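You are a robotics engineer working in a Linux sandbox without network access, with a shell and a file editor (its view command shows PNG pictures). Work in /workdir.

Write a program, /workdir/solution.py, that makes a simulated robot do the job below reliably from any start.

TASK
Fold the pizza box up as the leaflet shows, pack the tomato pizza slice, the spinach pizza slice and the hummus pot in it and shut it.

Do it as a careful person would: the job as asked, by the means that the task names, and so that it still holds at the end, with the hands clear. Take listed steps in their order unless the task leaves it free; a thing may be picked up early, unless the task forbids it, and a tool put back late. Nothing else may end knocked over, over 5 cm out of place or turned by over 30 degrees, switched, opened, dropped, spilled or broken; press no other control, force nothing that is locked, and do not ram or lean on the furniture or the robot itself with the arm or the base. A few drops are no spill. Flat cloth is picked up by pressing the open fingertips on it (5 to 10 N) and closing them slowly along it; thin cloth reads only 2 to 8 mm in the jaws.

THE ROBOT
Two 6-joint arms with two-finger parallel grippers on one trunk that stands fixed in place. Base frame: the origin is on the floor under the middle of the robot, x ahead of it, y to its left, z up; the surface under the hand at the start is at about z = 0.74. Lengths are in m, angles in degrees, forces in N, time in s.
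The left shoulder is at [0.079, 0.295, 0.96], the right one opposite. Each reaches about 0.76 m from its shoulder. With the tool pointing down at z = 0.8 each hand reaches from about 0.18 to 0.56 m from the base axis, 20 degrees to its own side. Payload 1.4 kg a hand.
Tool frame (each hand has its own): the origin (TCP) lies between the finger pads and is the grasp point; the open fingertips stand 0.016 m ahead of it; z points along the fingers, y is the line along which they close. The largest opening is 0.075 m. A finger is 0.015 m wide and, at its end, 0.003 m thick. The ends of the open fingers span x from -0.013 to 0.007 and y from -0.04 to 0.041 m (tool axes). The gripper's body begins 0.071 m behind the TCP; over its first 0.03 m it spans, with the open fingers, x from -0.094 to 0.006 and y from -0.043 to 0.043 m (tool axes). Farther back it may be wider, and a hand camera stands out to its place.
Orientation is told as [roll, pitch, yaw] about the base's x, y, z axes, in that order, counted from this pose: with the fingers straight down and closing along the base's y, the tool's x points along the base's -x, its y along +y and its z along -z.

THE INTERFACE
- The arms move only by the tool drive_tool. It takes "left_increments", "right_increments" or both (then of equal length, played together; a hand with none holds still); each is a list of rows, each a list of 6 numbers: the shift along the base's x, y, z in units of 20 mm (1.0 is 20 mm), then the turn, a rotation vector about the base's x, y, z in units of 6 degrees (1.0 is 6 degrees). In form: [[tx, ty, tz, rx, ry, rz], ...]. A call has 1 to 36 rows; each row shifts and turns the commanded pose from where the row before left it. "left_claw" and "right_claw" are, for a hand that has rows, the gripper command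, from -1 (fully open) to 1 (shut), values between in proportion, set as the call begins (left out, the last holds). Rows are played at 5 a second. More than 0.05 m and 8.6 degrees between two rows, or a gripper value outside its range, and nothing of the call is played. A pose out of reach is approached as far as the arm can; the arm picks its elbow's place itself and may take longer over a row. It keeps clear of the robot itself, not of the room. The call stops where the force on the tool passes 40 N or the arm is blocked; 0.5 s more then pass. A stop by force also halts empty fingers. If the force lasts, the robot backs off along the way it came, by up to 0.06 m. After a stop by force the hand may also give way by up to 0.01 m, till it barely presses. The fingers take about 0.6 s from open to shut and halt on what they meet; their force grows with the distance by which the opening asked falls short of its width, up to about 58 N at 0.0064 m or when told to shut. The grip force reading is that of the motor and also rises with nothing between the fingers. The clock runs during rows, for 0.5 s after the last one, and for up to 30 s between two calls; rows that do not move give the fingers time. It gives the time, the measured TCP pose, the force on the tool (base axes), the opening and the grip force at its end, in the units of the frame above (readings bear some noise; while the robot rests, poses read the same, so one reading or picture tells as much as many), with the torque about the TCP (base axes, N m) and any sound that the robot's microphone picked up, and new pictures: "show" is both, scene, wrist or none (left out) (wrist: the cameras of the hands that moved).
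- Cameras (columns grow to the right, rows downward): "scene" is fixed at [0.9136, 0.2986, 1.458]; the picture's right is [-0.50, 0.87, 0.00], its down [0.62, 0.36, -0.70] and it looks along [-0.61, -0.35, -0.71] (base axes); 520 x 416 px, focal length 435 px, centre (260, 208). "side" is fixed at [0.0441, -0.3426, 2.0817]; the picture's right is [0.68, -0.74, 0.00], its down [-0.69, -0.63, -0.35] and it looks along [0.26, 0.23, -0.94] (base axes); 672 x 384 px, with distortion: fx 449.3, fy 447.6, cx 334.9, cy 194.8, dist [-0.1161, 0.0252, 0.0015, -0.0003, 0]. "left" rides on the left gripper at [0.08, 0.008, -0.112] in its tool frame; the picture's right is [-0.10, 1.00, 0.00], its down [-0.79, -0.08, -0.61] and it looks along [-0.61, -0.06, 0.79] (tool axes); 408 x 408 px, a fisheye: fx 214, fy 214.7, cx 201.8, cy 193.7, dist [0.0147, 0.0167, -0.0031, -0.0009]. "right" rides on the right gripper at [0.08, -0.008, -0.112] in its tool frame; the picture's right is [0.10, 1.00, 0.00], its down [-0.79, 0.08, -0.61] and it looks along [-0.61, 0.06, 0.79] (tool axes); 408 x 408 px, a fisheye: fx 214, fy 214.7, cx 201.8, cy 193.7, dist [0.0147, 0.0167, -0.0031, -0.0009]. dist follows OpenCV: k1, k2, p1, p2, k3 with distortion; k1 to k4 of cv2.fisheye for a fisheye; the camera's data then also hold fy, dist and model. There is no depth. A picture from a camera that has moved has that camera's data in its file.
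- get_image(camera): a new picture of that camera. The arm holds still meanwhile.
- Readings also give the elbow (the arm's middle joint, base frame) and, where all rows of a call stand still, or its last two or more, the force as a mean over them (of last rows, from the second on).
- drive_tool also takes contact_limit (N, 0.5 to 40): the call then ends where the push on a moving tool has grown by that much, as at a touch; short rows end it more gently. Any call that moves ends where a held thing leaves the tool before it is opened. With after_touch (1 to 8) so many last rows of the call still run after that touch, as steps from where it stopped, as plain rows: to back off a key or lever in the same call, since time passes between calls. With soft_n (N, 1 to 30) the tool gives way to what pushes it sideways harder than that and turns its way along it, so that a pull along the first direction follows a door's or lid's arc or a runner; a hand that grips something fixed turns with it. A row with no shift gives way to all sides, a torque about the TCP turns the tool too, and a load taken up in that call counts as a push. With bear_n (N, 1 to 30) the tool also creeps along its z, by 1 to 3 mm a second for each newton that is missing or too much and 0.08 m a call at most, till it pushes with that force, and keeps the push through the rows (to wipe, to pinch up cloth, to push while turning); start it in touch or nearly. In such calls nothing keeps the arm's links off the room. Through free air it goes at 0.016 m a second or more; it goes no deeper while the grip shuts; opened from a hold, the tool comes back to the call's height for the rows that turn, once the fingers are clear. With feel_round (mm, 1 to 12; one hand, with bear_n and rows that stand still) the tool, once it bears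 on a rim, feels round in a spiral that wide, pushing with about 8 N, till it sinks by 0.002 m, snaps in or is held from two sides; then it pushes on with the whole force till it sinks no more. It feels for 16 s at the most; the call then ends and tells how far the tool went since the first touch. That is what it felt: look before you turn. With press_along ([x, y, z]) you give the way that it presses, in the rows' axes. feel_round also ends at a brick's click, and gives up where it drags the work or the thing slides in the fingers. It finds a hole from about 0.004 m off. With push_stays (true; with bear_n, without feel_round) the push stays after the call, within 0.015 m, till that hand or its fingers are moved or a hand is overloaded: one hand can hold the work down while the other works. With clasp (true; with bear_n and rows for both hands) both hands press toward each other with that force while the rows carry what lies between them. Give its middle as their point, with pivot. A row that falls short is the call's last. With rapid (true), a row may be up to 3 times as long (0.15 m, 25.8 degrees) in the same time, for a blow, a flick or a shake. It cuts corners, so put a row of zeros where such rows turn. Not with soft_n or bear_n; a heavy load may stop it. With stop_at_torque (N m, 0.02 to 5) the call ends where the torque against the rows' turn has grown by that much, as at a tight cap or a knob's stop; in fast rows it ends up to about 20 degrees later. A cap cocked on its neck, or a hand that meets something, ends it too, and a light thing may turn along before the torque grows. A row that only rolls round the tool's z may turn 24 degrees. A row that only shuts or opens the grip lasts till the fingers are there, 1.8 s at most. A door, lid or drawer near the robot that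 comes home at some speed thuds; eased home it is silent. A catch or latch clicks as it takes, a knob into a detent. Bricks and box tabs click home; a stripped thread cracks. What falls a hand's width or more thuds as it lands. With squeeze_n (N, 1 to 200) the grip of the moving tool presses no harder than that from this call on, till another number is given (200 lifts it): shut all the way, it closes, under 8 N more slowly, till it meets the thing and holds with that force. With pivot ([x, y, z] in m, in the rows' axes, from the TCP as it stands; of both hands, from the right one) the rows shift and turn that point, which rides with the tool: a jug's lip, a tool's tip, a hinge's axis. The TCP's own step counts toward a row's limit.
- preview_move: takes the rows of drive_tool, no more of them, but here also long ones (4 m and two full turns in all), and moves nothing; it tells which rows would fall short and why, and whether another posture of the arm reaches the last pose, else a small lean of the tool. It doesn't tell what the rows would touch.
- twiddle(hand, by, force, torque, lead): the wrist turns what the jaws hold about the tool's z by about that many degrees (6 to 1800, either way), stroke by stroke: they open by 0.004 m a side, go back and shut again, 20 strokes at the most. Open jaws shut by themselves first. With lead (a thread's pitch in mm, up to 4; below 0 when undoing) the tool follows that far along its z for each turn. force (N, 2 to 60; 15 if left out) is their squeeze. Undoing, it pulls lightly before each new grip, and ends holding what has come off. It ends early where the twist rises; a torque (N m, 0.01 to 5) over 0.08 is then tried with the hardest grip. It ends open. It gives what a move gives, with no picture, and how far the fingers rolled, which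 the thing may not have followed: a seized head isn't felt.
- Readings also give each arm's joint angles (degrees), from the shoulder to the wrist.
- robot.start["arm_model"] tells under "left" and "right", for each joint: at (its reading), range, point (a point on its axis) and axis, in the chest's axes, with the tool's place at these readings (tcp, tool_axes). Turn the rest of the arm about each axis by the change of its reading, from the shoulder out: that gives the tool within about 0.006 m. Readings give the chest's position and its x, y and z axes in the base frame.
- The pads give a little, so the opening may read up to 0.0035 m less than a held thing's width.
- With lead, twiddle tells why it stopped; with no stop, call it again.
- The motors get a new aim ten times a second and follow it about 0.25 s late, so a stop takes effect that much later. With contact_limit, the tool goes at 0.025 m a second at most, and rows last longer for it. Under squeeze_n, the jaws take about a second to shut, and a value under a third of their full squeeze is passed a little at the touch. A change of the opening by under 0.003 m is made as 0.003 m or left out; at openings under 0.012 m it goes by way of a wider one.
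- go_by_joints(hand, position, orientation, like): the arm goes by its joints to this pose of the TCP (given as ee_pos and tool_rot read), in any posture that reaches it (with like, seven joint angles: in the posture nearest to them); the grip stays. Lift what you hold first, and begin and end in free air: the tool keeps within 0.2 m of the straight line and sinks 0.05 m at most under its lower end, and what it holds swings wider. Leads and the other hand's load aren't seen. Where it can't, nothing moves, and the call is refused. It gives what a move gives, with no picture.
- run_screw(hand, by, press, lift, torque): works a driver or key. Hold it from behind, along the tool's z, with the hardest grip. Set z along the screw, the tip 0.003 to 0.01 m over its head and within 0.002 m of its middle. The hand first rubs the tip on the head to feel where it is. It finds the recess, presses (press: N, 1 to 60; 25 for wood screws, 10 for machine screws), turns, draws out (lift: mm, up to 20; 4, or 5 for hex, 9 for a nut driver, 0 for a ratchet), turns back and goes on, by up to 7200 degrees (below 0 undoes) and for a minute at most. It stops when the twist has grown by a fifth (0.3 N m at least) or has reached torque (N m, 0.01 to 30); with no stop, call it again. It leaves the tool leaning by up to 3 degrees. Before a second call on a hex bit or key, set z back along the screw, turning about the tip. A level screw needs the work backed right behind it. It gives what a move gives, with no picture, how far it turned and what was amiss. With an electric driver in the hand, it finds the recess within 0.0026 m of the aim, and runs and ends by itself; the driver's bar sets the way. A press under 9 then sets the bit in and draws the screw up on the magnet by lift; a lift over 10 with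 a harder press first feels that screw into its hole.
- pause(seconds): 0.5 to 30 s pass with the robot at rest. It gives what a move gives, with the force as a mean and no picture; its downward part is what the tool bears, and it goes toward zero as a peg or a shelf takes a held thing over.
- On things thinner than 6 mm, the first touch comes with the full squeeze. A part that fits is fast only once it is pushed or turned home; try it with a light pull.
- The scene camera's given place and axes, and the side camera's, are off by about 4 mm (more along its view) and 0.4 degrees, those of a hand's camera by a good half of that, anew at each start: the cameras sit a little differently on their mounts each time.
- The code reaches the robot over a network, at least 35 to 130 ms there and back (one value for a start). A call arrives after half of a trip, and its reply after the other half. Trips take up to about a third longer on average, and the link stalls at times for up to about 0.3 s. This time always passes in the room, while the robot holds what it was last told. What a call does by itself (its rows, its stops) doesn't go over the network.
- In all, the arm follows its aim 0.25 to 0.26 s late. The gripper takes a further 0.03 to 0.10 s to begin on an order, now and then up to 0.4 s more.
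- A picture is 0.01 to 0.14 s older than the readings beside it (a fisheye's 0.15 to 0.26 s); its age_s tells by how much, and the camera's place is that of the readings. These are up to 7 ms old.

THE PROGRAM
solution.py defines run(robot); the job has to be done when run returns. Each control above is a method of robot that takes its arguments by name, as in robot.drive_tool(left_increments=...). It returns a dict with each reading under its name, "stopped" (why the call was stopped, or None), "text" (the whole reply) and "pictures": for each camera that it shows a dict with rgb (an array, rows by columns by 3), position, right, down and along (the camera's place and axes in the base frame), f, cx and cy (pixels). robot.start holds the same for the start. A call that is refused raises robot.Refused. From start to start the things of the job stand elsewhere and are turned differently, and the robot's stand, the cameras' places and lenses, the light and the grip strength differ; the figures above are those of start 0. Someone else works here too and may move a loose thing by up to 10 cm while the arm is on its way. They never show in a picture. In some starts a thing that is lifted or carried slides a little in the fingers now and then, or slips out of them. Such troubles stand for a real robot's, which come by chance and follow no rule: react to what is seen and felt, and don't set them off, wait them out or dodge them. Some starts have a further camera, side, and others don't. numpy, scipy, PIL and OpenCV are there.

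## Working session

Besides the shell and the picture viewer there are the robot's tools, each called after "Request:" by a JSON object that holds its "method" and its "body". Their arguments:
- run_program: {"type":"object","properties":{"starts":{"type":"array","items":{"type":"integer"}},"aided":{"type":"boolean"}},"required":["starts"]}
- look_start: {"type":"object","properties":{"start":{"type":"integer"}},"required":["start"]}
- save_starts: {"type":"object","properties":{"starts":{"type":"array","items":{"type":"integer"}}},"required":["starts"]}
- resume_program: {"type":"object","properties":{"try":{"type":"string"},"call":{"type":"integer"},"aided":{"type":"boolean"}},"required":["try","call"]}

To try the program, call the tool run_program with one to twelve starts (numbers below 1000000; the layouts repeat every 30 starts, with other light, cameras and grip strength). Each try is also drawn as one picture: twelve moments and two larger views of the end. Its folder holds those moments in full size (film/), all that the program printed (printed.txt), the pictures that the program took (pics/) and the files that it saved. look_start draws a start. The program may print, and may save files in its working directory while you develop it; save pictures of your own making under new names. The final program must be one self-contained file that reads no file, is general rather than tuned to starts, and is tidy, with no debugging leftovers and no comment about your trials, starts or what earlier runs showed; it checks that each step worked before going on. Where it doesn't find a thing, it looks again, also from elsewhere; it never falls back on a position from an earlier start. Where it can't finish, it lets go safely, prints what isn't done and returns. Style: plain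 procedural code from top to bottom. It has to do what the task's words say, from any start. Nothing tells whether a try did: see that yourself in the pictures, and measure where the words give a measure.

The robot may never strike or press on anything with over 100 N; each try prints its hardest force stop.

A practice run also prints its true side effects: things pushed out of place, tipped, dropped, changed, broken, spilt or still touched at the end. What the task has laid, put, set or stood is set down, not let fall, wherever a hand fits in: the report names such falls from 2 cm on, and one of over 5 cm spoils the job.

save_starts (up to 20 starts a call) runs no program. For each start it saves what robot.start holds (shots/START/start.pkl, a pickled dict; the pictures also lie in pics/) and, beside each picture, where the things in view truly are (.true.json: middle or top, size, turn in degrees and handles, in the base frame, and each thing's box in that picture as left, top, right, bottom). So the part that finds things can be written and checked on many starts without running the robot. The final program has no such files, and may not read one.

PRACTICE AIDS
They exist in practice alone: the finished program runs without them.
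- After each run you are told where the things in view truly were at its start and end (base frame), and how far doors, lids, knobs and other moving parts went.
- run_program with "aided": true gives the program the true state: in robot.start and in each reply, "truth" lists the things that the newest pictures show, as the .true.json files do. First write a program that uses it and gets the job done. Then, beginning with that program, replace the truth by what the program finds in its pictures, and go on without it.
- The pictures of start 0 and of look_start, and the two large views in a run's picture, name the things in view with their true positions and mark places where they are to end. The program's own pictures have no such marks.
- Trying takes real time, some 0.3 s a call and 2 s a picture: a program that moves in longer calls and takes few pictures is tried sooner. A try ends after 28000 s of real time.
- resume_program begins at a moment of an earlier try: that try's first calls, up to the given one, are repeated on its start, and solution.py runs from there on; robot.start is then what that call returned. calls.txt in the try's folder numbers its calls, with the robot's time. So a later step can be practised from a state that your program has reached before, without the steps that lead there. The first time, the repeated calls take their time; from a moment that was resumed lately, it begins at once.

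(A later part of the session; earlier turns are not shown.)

```bash
cd /workdir; ls -la . src old/src1 tmp | head -120; wc -l src/*.py old/src1/*.py
```

```text
.:
total 40
drwxr-xr-x  9 agent agent 4096 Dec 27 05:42 .
drwxr-xr-x 22 root  root  4096 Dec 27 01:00 ..
drwxr-xr-x  3 agent agent 4096 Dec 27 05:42 old
drwxr-xr-x  2 agent agent 4096 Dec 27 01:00 pics
drwxr-xr-x 66 agent agent 4096 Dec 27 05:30 runs
drwxr-xr-x 32 agent agent 4096 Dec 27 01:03 shots
-rw-r--r--  1 agent agent  243 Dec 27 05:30 solution.py
drwxr-xr-x  3 agent agent 4096 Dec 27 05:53 src
drwxr-xr-x  3 agent agent 4096 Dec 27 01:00 start0
drwxr-xr-x  3 agent agent 4096 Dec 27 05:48 tmp

old/src1:
total 76
drwxr-xr-x 3 agent agent  4096 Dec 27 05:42 .
drwxr-xr-x 3 agent agent  4096 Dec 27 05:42 ..
drwxr-xr-x 2 agent agent  4096 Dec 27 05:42 __pycache__
-rw-r--r-- 1 agent agent  5767 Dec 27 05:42 a_geom.py
-rw-r--r-- 1 agent agent  8044 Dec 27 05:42 b_track.py
-rw-r--r-- 1 agent agent  9498 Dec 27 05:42 c_arm.py
-rw-r--r-- 1 agent agent 26790 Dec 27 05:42 d_fold.py
-rw-r--r-- 1 agent agent  5563 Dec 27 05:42 dev.py

src:
total 68
drwxr-xr-x 3 agent agent  4096 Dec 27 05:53 .
drwxr-xr-x 9 agent agent  4096 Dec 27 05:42 ..
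drwxr-xr-x 2 agent agent  4096 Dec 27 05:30 __pycache__
-rw-r--r-- 1 agent agent  5922 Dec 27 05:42 a_geom.py
-rw-r--r-- 1 agent agent 19608 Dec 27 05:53 b_track.py
-rw-r--r-- 1 agent agent 12847 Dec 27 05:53 c_arm.py
-rw-r--r-- 1 agent agent  9164 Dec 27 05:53 d_see.py

tmp:
total 130568
drwxr-xr-x 3 agent agent     4096 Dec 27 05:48 .
drwxr-xr-x 9 agent agent     4096 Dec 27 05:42 ..
drwxr-xr-x 2 agent agent     4096 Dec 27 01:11 __pycache__
-rw-r--r-- 1 agent agent  1571124 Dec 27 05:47 a.png
-rw-r--r-- 1 agent agent  3384047 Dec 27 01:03 all0.png
-rw-r--r-- 1 agent agent  3345022 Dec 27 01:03 all1.png
-rw-r--r-- 1 agent agent  3372911 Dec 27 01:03 all2.png
-rw-r--r-- 1 agent agent      723 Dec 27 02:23 blk.py
-rw-r--r-- 1 agent agent     2321 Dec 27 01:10 calib.py
-rw-r--r-- 1 agent agent      877 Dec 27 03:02 chain.py
-rw-r--r-- 1 agent agent     2793 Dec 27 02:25 coll.py
-rw-r--r-- 1 agent agent      788 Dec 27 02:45 earchk.py
-rw-r--r-- 1 agent agent     1166 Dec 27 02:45 earchk2.py
-rw-r--r-- 1 agent agent      905 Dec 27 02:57 earchk3.py
-rw-r--r-- 1 agent agent 43749816 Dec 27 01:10 fits.pkl
-rw-r--r-- 1 agent agent     4145 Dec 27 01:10 flatfit.py
-rw-r--r-- 1 agent agent      890 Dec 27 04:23 flexfit.py
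-rw-r--r-- 1 agent agent     1135 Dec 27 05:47 food0.py
-rw-r--r-- 1 agent agent      902 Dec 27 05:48 food1.py
-rw-r--r-- 1 agent agent      568 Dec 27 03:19 frontchk.py
-rw-r--r-- 1 agent agent      907 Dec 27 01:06 geo.py
-rw-r--r-- 1 agent agent     1838 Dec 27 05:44 init.py
-rw-r--r-- 1 agent agent     1069 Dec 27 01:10 lag.py
-rw-r--r-- 1 agent agent      677 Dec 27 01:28 lag2.py
-rw-r--r-- 1 agent agent     1413 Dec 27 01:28 lag3.py
-rw-r--r-- 1 agent agent     1132 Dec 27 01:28 lag4.py
-rw-r--r-- 1 agent agent      691 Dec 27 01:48 lay.py
-rw-r--r-- 1 agent agent      848 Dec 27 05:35 logs.py
-rw-r--r-- 1 agent agent     1005 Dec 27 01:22 maps.py
-rw-r--r-- 1 agent agent      693 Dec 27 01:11 mont.py
-rw-r--r-- 1 agent agent      564 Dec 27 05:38 mount.py
-rw-r--r-- 1 agent agent     1374 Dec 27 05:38 mount2.py
-rw-r--r-- 1 agent agent     2806 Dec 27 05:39 mount3.py
-rw-r--r-- 1 agent agent     2396 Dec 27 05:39 mount4.py
-rw-r--r-- 1 agent agent     2240 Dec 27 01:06 ortho.py
-rwxr-xr-x 1 agent agent      199 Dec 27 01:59 p.sh
-rwxr-xr-x 1 agent agent      148 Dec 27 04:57 q.sh
-rw-r--r-- 1 agent agent     1124 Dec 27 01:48 reach.py
-rw-r--r-- 1 agent agent      307 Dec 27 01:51 reach2.py
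-rw-r--r-- 1 agent agent  1124102 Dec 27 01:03 s0_left.png
-rw-r--r-- 1 agent agent   982259 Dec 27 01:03 s0_right.png
-rw-r--r-- 1 agent agent  1491041 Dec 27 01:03 s0_scene.png
-rw-r--r-- 1 agent agent  1614628 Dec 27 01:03 s0_side.png
-rw-r--r-- 1 agent agent     1009 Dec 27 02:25 shape.py
-rw-r--r-- 1 agent agent      509 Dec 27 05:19 t.py
-rw-r--r-- 1 agent agent      956 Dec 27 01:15 tips.py
-rw-r--r-- 1 agent agent     1632 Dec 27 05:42 trk.py
-rw-r--r-- 1 agent agent      607 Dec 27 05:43 trk2.py
-rw-r--r-- 1 agent agent     1053 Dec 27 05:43 trk3.py
-rw-r--r-- 1 agent agent 72868552 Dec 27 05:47 views.pkl
-rw-r--r-- 1 agent agent      832 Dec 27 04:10 wingchk.py
   156 src/a_geom.py
   346 src/b_track.py
   281 src/c_arm.py
   186 src/d_see.py
   144 old/src1/a_geom.py
   147 old/src1/b_track.py
   207 old/src1/c_arm.py
   379 old/src1/d_fold.py
    91 old/src1/dev.py
  1937 total
```

```bash
cd /workdir; cat src/a_geom.py src/b_track.py
```

```text
import numpy as np
import cv2
from scipy.spatial.transform import Rotation


# ---------------------------------------------------------------- poses

def unit(v):
    v = np.asarray(v, float)
    return v / np.linalg.norm(v)


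def cosd(angle):
    return np.cos(np.radians(angle))


def sind(angle):
    return np.sin(np.radians(angle))


def mm(*values):
    return np.array(values, float) / 1000


def turn(vector_deg):
    return cv2.Rodrigues(np.radians(np.asarray(vector_deg, float)))[0]


def turn_vector(matrix):
    return Rotation.from_matrix(matrix).as_rotvec(degrees=True)


def pose(position=(0, 0, 0), matrix=None):
    T = np.eye(4)
    T[:3, 3] = position
    if matrix is not None:
        T[:3, :3] = matrix
    return T


def inverse(T):
    return pose(-T[:3, :3].T @ T[:3, 3], T[:3, :3].T)


def apply(T, points):
    return np.asarray(points, float) @ T[:3, :3].T + T[:3, 3]


def about(point, vector_deg):
    """The motion that turns space about a line through a point."""
    R = turn(vector_deg)
    return pose(np.asarray(point, float) - R @ np.asarray(point, float), R)


def tool_matrix(roll, pitch, yaw):
    return Rotation.from_euler("xyz", [roll, pitch, yaw], degrees=True).as_matrix() @ np.diag([-1.0, 1.0, -1.0])


def read_pose(reply, hand):
    return pose(reply[hand + "_ee_pos"], tool_matrix(*reply[hand + "_tool_rot"]))


# ---------------------------------------------------------------- cameras

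def camera_pose(picture):
    axes = np.stack([picture["right"], picture["down"], picture["along"]], 1)
    u, _, vt = np.linalg.svd(axes)
    return pose(picture["position"], u @ vt)


def project(picture, points):
    """Pixels of points that are given in the camera's own frame."""
    x, y, z = points[..., 0], points[..., 1], points[..., 2]
    if picture.get("model") == "fisheye":
        k = picture["dist"]
        r = np.hypot(x, y) + 1e-12
        angle = np.minimum(np.arctan2(r, z), 1.5)
        a2 = angle * angle
        scale = angle * (1 + a2 * (k[0] + a2 * (k[1] + a2 * (k[2] + a2 * k[3])))) / r
        x, y = x * scale, y * scale
    else:
        z = np.maximum(z, 1e-3)
        x, y = np.clip(x / z, -1.5, 1.5), np.clip(y / z, -1.5, 1.5)
        if picture.get("dist") is not None:
            k1, k2, p1, p2, k3 = picture["dist"]
            r2 = x * x + y * y
            scale = 1 + r2 * (k1 + r2 * (k2 + r2 * k3))
            x, y = (x * scale + 2 * p1 * x * y + p2 * (r2 + 2 * x * x),
                    y * scale + p1 * (r2 + 2 * y * y) + 2 * p2 * x * y)
    return np.stack([picture["f"] * x + picture["cx"], picture.get("fy", picture["f"]) * y + picture["cy"]], -1)


def sample(image, pixels):
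    flat = pixels.reshape(-1, pixels.shape[-2], 2).astype(np.float32)
    values = cv2.remap(image, flat[..., 0], flat[..., 1], cv2.INTER_LINEAR, borderMode=cv2.BORDER_CONSTANT)
    return values.reshape(pixels.shape[:-1] + image.shape[2:])


# ---------------------------------------------------------------- the blank
# Box frame, in m: origin on the table under the floor's middle, x to the far side wall, y to the front wall.

CARD = 0.0026
MID = CARD / 2


def mirrored(half):
    return half + [(-x, y) for x, y in reversed(half)]


def blank_panels():
    """name: (parent, point on the crease, axis of the fold, outline), as the blank lies flat."""
    panels = {
        "floor": (None, (0, 0), (1, 0), mirrored([(91.5, -81.5), (91.5, 81.5)])),
        "front": ("floor", (0, 81.5), (1, 0), mirrored([(91.5, 81.5), (91.5, 130.6)])),
        "top": ("front", (0, 130.6), (1, 0), mirrored([(88.2, 130.6), (88.2, 137.4)])),
        "inner": ("top", (0, 137.4), (1, 0), mirrored([(88.2, 137.4), (86.2, 184.2), (67, 184.2), (65, 187),
                                                        (35, 187), (33, 184.2)])),
        "back": ("floor", (0, -81.5), (-1, 0), mirrored([(91.5, -130.8), (91.5, -81.5)])),
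        "lid": ("back", (0, -130.8), (-1, 0), mirrored([(87, -284.2), (87, -130.8)])),
        "flap": ("lid", (0, -284.2), (-1, 0), mirrored([(70.5, -324.5), (82, -284.2)])),
    }
    for name, s in (("far", 1), ("near", -1)):
        def side(points):
            return [(s * x, y) for x, y in points][::s]
        panels[name + " side"] = ("floor", (s * 91.5, 0), (0, -s),
                                  side([(91.5, -78.3), (140.6, -78.3), (140.6, 78.3), (91.5, 78.3)]))
        panels[name + " front ear"] = (name + " side", (0, 78.3), (1, 0),
                                       side([(94.5, 78.3), (138.8, 78.3), (138.8, 119), (128, 137.5), (94.5, 137.5)]))
        panels[name + " back ear"] = (name + " side", (0, -78.3), (-1, 0),
                                      side([(94.5, -133.5), (128, -133.5), (138.8, -115), (138.8, -78.3), (94.5, -78.3)]))
        panels[name + " wing"] = ("lid", (s * 87, 0), (0, -s),
                                  side([(87, -275.7), (127.6, -261), (127.6, -180), (116.3, -157.7), (104.3, -143.7), (87, -135)]))
    return {name: (parent, np.array([*point, 0]) / 1000 + [0, 0, MID], np.array([*axis, 0.0]), np.array(outline) / 1000)
            for name, (parent, point, axis, outline) in panels.items()}


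PANELS = blank_panels()
HINGES = [name for name in PANELS if name != "floor"]


def panel_poses(angles):
    """For each panel, the motion that takes it from where it lies flat to where it stands at these fold angles."""
    poses = {"floor": np.eye(4)}
    for name in HINGES:
        parent, point, axis, _ = PANELS[name]
        poses[name] = poses[parent] @ about(point, axis * angles.get(name, 0.0))
    return poses


def inside(outline, points):
    """Which of the points lie within a polygon."""
    a, b = outline, np.roll(outline, -1, 0)
    x, y = points[..., 0, None], points[..., 1, None]
    spans = (a[:, 1] > y) != (b[:, 1] > y)
    cross = a[:, 0] + (y - a[:, 1]) * (b[:, 0] - a[:, 0]) / (b[:, 1] - a[:, 1] + 1e-15)
    return (spans & (x < cross)).sum(-1) % 2 == 1
from a_geom import *


# ---------------------------------------------------------------- fitting the box to pictures

def edge_samples(step=0.005):
    """Points along the blank's cut edges and creases: panel, panel beyond (-1: none), place, direction, outward."""
    rows, names = [], list(PANELS)
    for number, name in enumerate(names):
        outline = PANELS[name][3]
        for a, b in zip(outline, np.roll(outline, -1, 0)):
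            length, along = np.linalg.norm(b - a), unit(b - a)
            out = np.array([along[1], -along[0]])
            count = int(length / step) if length > 0.008 else 0
            for point in a + (b - a) * (np.arange(count)[:, None] + 0.5) / max(count, 1):
                beyond = [k for k, other in enumerate(names) if inside(PANELS[other][3], point + out * 0.0005)]
                if not beyond or PANELS[names[beyond[0]]][0] == name:
                    rows.append([number, beyond[0] if beyond else -1, *point, MID, *along, 0, *out, 0])
    rows = np.array(rows)
    return rows[:, 0].astype(int), rows[:, 1].astype(int), rows[:, 2:5], rows[:, 5:8], rows[:, 8:11]


def panel_bounds():
    """Each panel's outline as six half planes."""
    bounds = np.tile([0.0, 0.0, -1.0], (len(PANELS), 6, 1))
    for number, (_, _, _, outline) in enumerate(PANELS.values()):
        corners = outline if len(outline) <= 6 else outline[[0, 1, 2, -3, -2, -1]]
        for k, (a, b) in enumerate(zip(corners, np.roll(corners, -1, 0))):
            out = unit([b[1] - a[1], a[0] - b[0]])
            bounds[number, k] = [*out, -out @ a]
    return bounds


def chain(name):
    return [] if name == "floor" else chain(PANELS[name][0]) + [name]


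EDGE_PANEL, EDGE_BEYOND, EDGE_POINT, EDGE_ALONG, EDGE_OUT = edge_samples()
EDGES = np.arange(len(EDGE_PANEL))
BOUNDS = panel_bounds()
MOVED_BY = np.array([[hinge in chain(name) for hinge in HINGES] for name in PANELS])


def edges_moved_by(names):
    return MOVED_BY[EDGE_PANEL][:, [HINGES.index(name) for name in names]].any(1)


def placed_panels(box, angles):
    return box @ np.array(list(panel_poses(angles).values()))


def panel_hits(panels, eye, points):
    """For each panel and each ray from the eye through a point: how far along it meets the panel (1 is at the point)."""
    start = np.einsum("pji,pj->pi", panels[:, :3, :3], eye - panels[:, :3, 3])
    ray = (points - eye) @ panels[:, :3, :3]
    t = (np.where(start[:, 2] > MID, CARD, 0.0) - start[:, 2])[:, None] / (ray[..., 2] + 1e-12)
    spot = start[:, None, :2] + t[..., None] * ray[..., :2]
    within = (spot @ BOUNDS[:, :, :2].transpose(0, 2, 1) + BOUNDS[:, None, :, 2]).max(2) < 0
    return np.where(within & (t > 0), t, np.inf)


def dot(a, b):
    return (a * b).sum(-1, keepdims=True)


def edges_from(eye, panels, index):
    """The edge points in sight of an eye: numbers, places, directions, the way off the panel, which border on the table."""
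    own, beyond = EDGE_PANEL[index], EDGE_BEYOND[index]
    crease = (beyond >= 0)[:, None]
    R, R2 = panels[own, :3, :3], panels[beyond, :3, :3]
    point, along, out, onward = (np.einsum("nij,nj->ni", M, v[index]) for M, v in
                                 ((R, EDGE_POINT), (R, EDGE_ALONG), (R, EDGE_OUT), (R2, EDGE_OUT)))
    point += panels[own, :3, 3]
    sight = eye - point
    face, face2 = R[:, :, 2] * np.sign(dot(sight, R[:, :, 2])), R2[:, :, 2] * np.sign(dot(sight, R2[:, :, 2]))
    aside = np.cross(along, sight)
    aside *= np.sign(dot(aside, out)) / (np.sqrt(dot(aside, aside)) + 1e-12)
    both_faces = crease & (dot(aside, onward) > 0)
    near, far = (np.isinf(panel_hits(panels, eye, point + aside * d)).all(0) for d in (0.0025, 0.006))
    bare = near & far & ~both_faces[:, 0]
    cut = np.where(dot(sight, out) < 0, face, -face * bare[:, None])
    point += MID * np.where(both_faces, (face + face2) / np.maximum(1 + dot(face, face2), 1), np.where(crease, aside, cut))
    hits = panel_hits(panels, eye, point)
    hits[own, np.arange(len(own))] = hits[np.where(beyond < 0, own, beyond), np.arange(len(own))] = np.inf
    seen = (hits.min(0) > 1 - 0.002 / np.sqrt(dot(sight, sight))[:, 0]) & ((near == far) | both_faces[:, 0])
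    return [a[seen] for a in (index, point, along, aside, bare)]


def visible_edges(view, panels, index):
    """The edge points within a picture: numbers, places, pixels, normals, weights, and which border on the table."""
    picture = view["picture"]
    index, point, along, aside, bare = edges_from(view["pose"][:3, 3], panels, index)
    local = apply(inverse(view["pose"]), np.stack([point, point + along * 0.001, point + aside * 0.001]))
    pixel, ahead, beside = project(picture, local)
    tangent = ahead - pixel
    length = np.sqrt(dot(tangent, tangent)) + 1e-9
    normal = tangent[:, ::-1] * [1, -1] / length
    normal *= np.where(dot(normal, beside - pixel) < 0, -1, 1)
    seen = (pixel > 4).all(1) & (pixel < np.array(picture["rgb"].shape[1::-1]) - 5).all(1) & (local[0, :, 2] > 0.01)
    return [a[seen] for a in (index, point, pixel, normal, np.minimum(1.0, length[:, 0] * 1.5), bare)]


def make_view(picture, camera, centre, covariance):
    """A picture with its camera's pose, how unsure that is, and maps of brightness, brownness and what isn't the robot."""
    rgb = picture["rgb"].astype(np.float32)
    soft = cv2.GaussianBlur(rgb, (0, 0), 1.2) + 3
    low, high = np.percentile(soft[..., 2], [80, 97])
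    white = np.median(soft[(soft[..., 2] >= low) & (soft[..., 2] <= high)], 0)
    shade = np.log(soft / white)
    brown = shade[..., 0] - shade[..., 2]
    dark = (shade[..., 0] < -2.2) | (shade[..., 0] < -0.85) & (brown < 0.05 - 0.3 * shade[..., 0])
    dark = cv2.morphologyEx(dark.astype(np.uint8), cv2.MORPH_OPEN, np.ones((3, 3), np.uint8))
    return {"picture": picture, "pose": camera, "centre": centre, "covariance": covariance, "shade": shade, "brown": brown,
            "light": np.log(cv2.GaussianBlur(0.4 * rgb[..., 1] + 0.6 * rgb[..., 2], (0, 0), 0.6) + 20),
            "free": 1 - cv2.dilate(dark, np.ones((3, 3), np.uint8)).astype(np.float32)}


def edge_strength(view, pixel, normal, bare, reach):
    """How much of an edge there is at each half pixel across the edge points, and where that can be told."""
    steps = np.arange(-reach - 2, reach + 2.01, 0.5)
    line = pixel[:, None] + steps[None, :, None] * normal[:, None]
    along = 1.5 * normal[:, None, ::-1] * [1, -1]
    light = sum(sample(view["light"], line + k * along) for k in (-1, 0, 1)) / 3
    free = sample(view["free"], line) > 0.9
    free = free[:, :-8] & free[:, 8:] & free[:, 4:-4]
    step = light[:, 6:-2] - light[:, 2:-6]
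    furrow = np.minimum(light[:, :-8], light[:, 8:]) - light[:, 4:-4]
    return np.where(bare[:, None], step / 0.16, np.maximum(np.abs(step), 2 * furrow) / 0.09) * free, free, steps[4:-4]


def edge_support(views, box, angles, index=EDGES, reach=1.0):
    """For each of these edge points, summed over the views: the weight with which it is found, and is to be seen."""
    found, due = np.zeros((2, len(EDGES)))
    panels = placed_panels(box, angles)
    for view in views:
        seen, _, pixel, normal, weight, bare = visible_edges(view, panels, index)
        if len(seen):
            strength, free, _ = edge_strength(view, pixel, normal, bare, reach)
            weight = weight * free.all(1) * np.where(bare, 1.0, 0.6)
            found[seen] += weight * np.clip(strength.max(1) * 1.5 - 0.5, 0, 1)
            due[seen] += weight
    return found, due


def match_edges(view, panels, index, reach):
    """Look for the card's edge across each visible edge point."""
    index, point, pixel, normal, weight, bare = visible_edges(view, panels, index)
    keep = bare | (reach < 7)
    index, point, pixel, normal, weight, bare = (a[keep] for a in (index, point, pixel, normal, weight, bare))
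    if len(index) == 0:
        return index, point, pixel, normal, weight
    strength, _, steps = edge_strength(view, pixel, normal, bare, reach)
    peak = (strength[:, 1:-1] >= np.maximum(strength[:, :-2], strength[:, 2:])) & (strength[:, :-2] * strength[:, 2:] > 0)
    j = 1 + np.argmax(peak * np.minimum(strength, 2.5)[:, 1:-1] * np.exp(-0.6 * (steps[1:-1] / reach) ** 2), 1)
    i = np.arange(len(j))
    a, b, c = strength[i, j - 1], strength[i, j], strength[i, j + 1]
    shift = steps[j] + 0.5 * np.clip(0.5 * (a - c) / (a - 2 * b + c - 1e-9), -1, 1)
    good = peak[i, j - 1] & (b > 0.6)
    local = np.einsum("nji,nj->ni", panels[EDGE_PANEL[index], :3, :3], point - panels[EDGE_PANEL[index], :3, 3])
    return [a[good] for a in (index, local, pixel + shift[:, None] * normal, normal, weight * np.where(bare, 1.0, 0.4))]


def pixel_slopes(picture, back, point, normal):
    """The points' pixels, and how fast these move along the normals as the points move in space."""
    pixels = project(picture, apply(back, point + np.vstack([np.zeros(3), np.eye(3) * 1e-4])[:, None]))
    return pixels[0], dot(pixels[1:] - pixels[0], normal)[..., 0].T / 1e-4


def fit_box(views, box, angles, box_spread, angle_spread, reaches, index=EDGES):
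    """Adjust the box's pose, its fold angles and the cameras' poses till the card's edges match the pictures."""
    size = 6 + len(HINGES)
    prior = np.zeros((size + 6 * len(views),) * 2)
    prior[:size, :size] = np.diag(np.r_[box_spread, [angle_spread[name] for name in HINGES]] ** -2.0)
    for k, view in enumerate(views):
        prior[size + 6 * k:size + 6 * k + 6, size + 6 * k:size + 6 * k + 6] = np.linalg.inv(view["covariance"])
    angles, moved = dict(angles), np.zeros(len(prior))
    for reach in reaches:
        matches = [match_edges(view, placed_panels(box, angles), index, reach) for view in views]
        for _ in range(3):
            panels = placed_panels(box, angles)
            information, pull = prior.copy(), prior @ moved
            for k, (view, (seen, local, found, normal, weight)) in enumerate(zip(views, matches)):
                point = np.einsum("nij,nj->ni", panels[EDGE_PANEL[seen], :3, :3], local) + panels[EDGE_PANEL[seen], :3, 3]
                pixel, slope = pixel_slopes(view["picture"], inverse(view["pose"]), point, normal)
                J = np.zeros((len(seen), len(prior)))
                J[:, :3], J[:, 3:6] = slope, np.radians(np.cross(point - box[:3, 3], slope))
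                moment = np.cross(point, slope)
                for j, name in enumerate(HINGES):
                    axis, crease = panels[j + 1, :3, :3] @ PANELS[name][2], apply(panels[j + 1], PANELS[name][1])
                    J[:, 6 + j] = np.radians(moment @ axis + slope @ np.cross(crease, axis)) * MOVED_BY[EDGE_PANEL[seen], j]
                J[:, size + 6 * k:size + 6 * k + 6] = -np.c_[slope, np.radians(np.cross(point - view["centre"], slope))]
                error = dot(pixel - found, normal)[:, 0]
                weight = 0.3 * weight / (max(0.6, reach / 5) ** 2 + error ** 2)
                information += J.T @ (J * weight[:, None])
                pull += J.T @ (weight * error)
            step = -np.linalg.solve(information, pull)
            moved += step
            box = pose(step[:3]) @ about(box[:3, 3], step[3:6]) @ box
            for j, name in enumerate(HINGES):
                angles[name] += step[6 + j]
            for view, d in zip(views, step[size:].reshape(-1, 6)):
                view["pose"] = pose(d[:3]) @ about(view["centre"], d[3:]) @ view["pose"]
    return box, angles, np.sqrt(np.diag(np.linalg.inv(information)))


def scan_angle(views, box, angles, name, values, index):
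    """How well the pictures bear out each of these angles of one crease."""
    scores = []
    for value in values:
        found, due = edge_support(views, box, {**angles, name: value}, index, 1.5)
        scores.append(found.sum() - 0.45 * due.sum())
    return np.array(scores)


def seen_at(view, image, points):
    return sample(image, project(view["picture"], apply(inverse(view["pose"]), points)))


def best_places(score, T, reach, step, spins, count=1):
    """Try a pose shifted over a square grid and turned about its z; score(places, axes) rates the tries."""
    shifts = np.arange(-np.round(reach / step), np.round(reach / step) + 1) * step
    places = apply(T, np.stack(np.meshgrid(shifts, shifts, [0.0]), -1).reshape(-1, 3))
    axes = [T[:3, :3] @ turn([0, 0, spin]) for spin in spins]
    scores, found = np.array([score(places[:, None], R) for R in axes]), []
    for _ in range(count):
        j, k = np.unravel_index(scores.argmax(), scores.shape)
        found.append((scores[j, k], pose(places[k], axes[j])))
        scores[max(0, j - 2):j + 3, np.linalg.norm(places - places[k], axis=1) < 2.5 * step] = -np.inf
    return found


def search_box(views, box, angles, reach, spin):
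    """The place on the table, within a reach and a turn of this one, where the box's outline best parts card from table."""
    probes = []
    for view in views:
        _, point, _, aside, bare = edges_from(view["pose"][:3, 3], placed_panels(box, angles), EDGES[::3])
        out = aside[bare] @ box[:3, :3] * [1, 1, 0]
        card = np.clip((view["brown"] - 0.14) / 0.16, 0, 1)
        probes.append((view, apply(inverse(box), point[bare]), out / (np.sqrt(dot(out, out)) + 1e-9),
                       card * view["free"], (1 - card) * view["free"]))

    def scorer(gap):
        return lambda places, R: sum((seen_at(view, card, places + (point - gap * out) @ R.T)
                                      * seen_at(view, table, places + (point + gap * out) @ R.T)).sum(1)
                                     for view, point, out, card, table in probes)

    rough = best_places(scorer(0.015), box, reach, 0.02, np.arange(-spin, spin + 1, 7.5), 5)
    return max((best_places(scorer(0.007), T, 0.018, 0.006, np.arange(-8, 9, 2))[0] for _, T in rough), key=lambda p: p[0])[1]


FINGER_OUTLINE = [
    [(8.3, -39.1, 11.3), (7.7, -44.0, -14.0), (8.1, -52.3, -34.8), (7.9, -59.2, -51.3), (8.1, -59.2, -69.3)],
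    [(-35.2, -37.4, -32.9), (-16.0, -36.4, -4.7), (6.2, -35.8, 12.0)],
    [(1.3, 36.6, 17.0), (-24.2, 37.1, -9.3), (-45.9, 37.4, -42.2)],
    [(8.0, 60.6, -58.7), (7.6, 60.0, -52.4), (8.6, 50.9, -34.3), (8.4, 43.0, -14.5), (7.8, 39.2, 10.3)],
    [(3.2, -5.5, -61.5), (2.5, -25.8, -61.0)], [(2.3, 18.3, -71.8), (2.2, -1.1, -71.8)]]


def fit_mount(picture, mount, mirror):
    """Where a hand's camera truly sits on the tool, from the outline of the open fingers (mm, of the right hand)."""
    pieces = np.array([pair for line in FINGER_OUTLINE for pair in zip(line, line[1:])]) * [1, mirror, 1] / 1000
    span = pieces[:, 1] - pieces[:, 0]
    point = (pieces[:, :1] + span[:, None] * np.linspace(0.1, 0.9, 7)[:, None]).reshape(-1, 3)
    along = np.repeat(span, 7, 0) * 0.02 * mirror
    red = cv2.GaussianBlur(picture["rgb"][..., 0].astype(np.float32), (0, 0), 0.7)
    prior, moved = np.diag(np.repeat([0.002, 0.25], 3) ** -2.0), np.zeros(6)
    for reach in (12, 7, 4, 2.5, 2):
        pixel, ahead = project(picture, apply(inverse(mount), np.stack([point, point + along])))
        normal = (ahead - pixel)[:, ::-1] * [-1, 1] / np.linalg.norm(ahead - pixel, axis=1)[:, None]
        steps = np.arange(-reach - 1, reach + 1.01, 0.25)
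        line = sample(red, pixel[:, None] + steps[None, :, None] * normal[:, None])
        rise = (line[:, 8:] - line[:, :-8]) * (line[:, :-8] < 90)
        error, slope = steps[4:-4][rise.argmax(1)], pixel_slopes(picture, inverse(mount), point, normal)[1]
        J, step = -np.c_[slope, np.radians(np.cross(point - mount[:3, 3], slope))], np.zeros(6)
        for _ in range(4):
            weight = 0.5 * (rise.max(1) > 25) / ((reach / 6) ** 2 + (error - J @ step) ** 2)
            step = np.linalg.solve(J.T @ (J * weight[:, None]) + prior, J.T @ (weight * error) - prior @ moved)
        moved += step
        mount = pose(step[:3]) @ about(mount[:3, 3], step[3:]) @ mount
    return mount, np.mean((rise.max(1) > 25) & (np.abs(error - J @ step) < 0.6))


# ---------------------------------------------------------------- finding the food
# A piece's frame has its origin in the middle of its top; a slice has its crust at +y.

TOMATO, SPINACH, POT = "tomato pizza slice", "spinach pizza slice", "hummus pot"
FOOD_SIZE = {TOMATO: mm(48, 104, 16), SPINACH: mm(48, 104, 16), POT: mm(52, 52, 21)}
RING = np.array([[cosd(a), sind(a), 0] for a in range(0, 360, 15)])


def ramp(value, low, high):
    return np.clip((value - low) / (high - low), 0, 1)


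def slice_scorer(view, name, gap):
    """Rates places by how well a rectangle of topping, of this slice's colour, ends at its border."""
    red, yellow = view["shade"][..., 0] - view["shade"][..., 1], view["shade"][..., 1] - view["shade"][..., 2]
    sauce = ramp(red, 0.42, 0.58) * ramp(red - yellow, -0.15, 0.05) if name == TOMATO else ramp(-red, -0.04, 0.08) * ramp(yellow, 0.2, 0.35)
    topping = np.maximum(sauce, ramp(-red, -0.24, -0.14) * ramp(yellow, 0.3, 0.42))
    rim = [(s * 21.5, y, 0, s, 0, 0) for s in (-1, 1) for y in np.linspace(-44, 32, 10)]
    rim = np.array(rim + [(x, y, 0, 0, s, 0) for s, y in ((-1, -50), (1, 39)) for x in np.linspace(-15, 15, 5)])
    within, beyond = (rim[:, :3] / 1000 + s * gap * rim[:, 3:] for s in (-1, 1))
    middle = np.array([(x, y, 0) for x in (-12, 0, 12) for y in np.linspace(-42, 32, 9)]) / 1000
    crust = np.array([(x, 45.5, 0) for x in (-14, 0, 14)]) / 1000
    bread, cheese = ramp(view["brown"], 0.45, 0.65), ramp(-red, -0.42, -0.28) * ramp(yellow, 0.3, 0.42)

    def score(places, R):
        def at(image, points):
            return seen_at(view, image, places + points @ R.T)
        border = (at(topping, within) * (1 - at(topping, beyond))).mean(1)
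        colours = ramp(at(sauce, middle).mean(1), 0.03, 0.25) * ramp(at(cheese, middle).mean(1), -0.05, 0.08)
        return (0.85 * border + 0.15 * at(bread, crust).mean(1)) * colours
    return score


def pot_scorer(view, name, gap):
    """Rates places by how well a cream disc, brighter than what is round it and with a word on it, shows there."""
    bright = view["shade"][..., :2].mean(2)
    yellow = view["shade"][..., 1] - view["shade"][..., 2]
    cream = ramp(bright, -0.4, -0.2) * ramp(-view["brown"], -0.5, -0.36) * (0.3 + 0.7 * ramp(yellow, 0.02, 0.1))
    within, beyond, word = RING * (0.026 - gap), RING * (0.026 + gap), np.vstack([RING[::3] * 0.004, RING[::2] * 0.009])

    def score(places, R):
        def at(image, points):
            return seen_at(view, image, places + points @ R.T)
        lid = at(bright, within)
        rim = ramp(lid - at(bright, beyond) + np.maximum(0, at(yellow, within) - at(yellow, beyond)), 0.0, 0.2)
        middle = at(bright, word).mean(1)
        darker = ramp(np.median(lid, 1) - middle, -0.02, 0.05) * ramp(middle, -0.9, -0.6)
        return (rim * at(cream, within)).mean(1) * (0.3 + 0.7 * darker)
    return score


def search_food(views, name, T, reach, spin):
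    """The best place for a piece of food within a reach and a turn of this one, and how well it shows there (0 to 1 a view)."""
    def scorer(gap):
        scores = [(pot_scorer if name == POT else slice_scorer)(view, name, gap) for view in views]
        return lambda places, R: sum(score(places, R) for score in scores)

    def spins(most, step):
        return [0] if name == POT else np.arange(-most, most + 0.1, step)

    fine = scorer(0.004)
    rough = best_places(scorer(0.007), T, reach, 0.008, spins(spin, 15), 4)
    score, T = max((best_places(fine, T, 0.008, 0.002, spins(9, 3))[0] for _, T in rough), key=lambda p: p[0])
    return best_places(scorer(0.002), T, 0.003, 0.00075, spins(3, 1))[0][1], score
```

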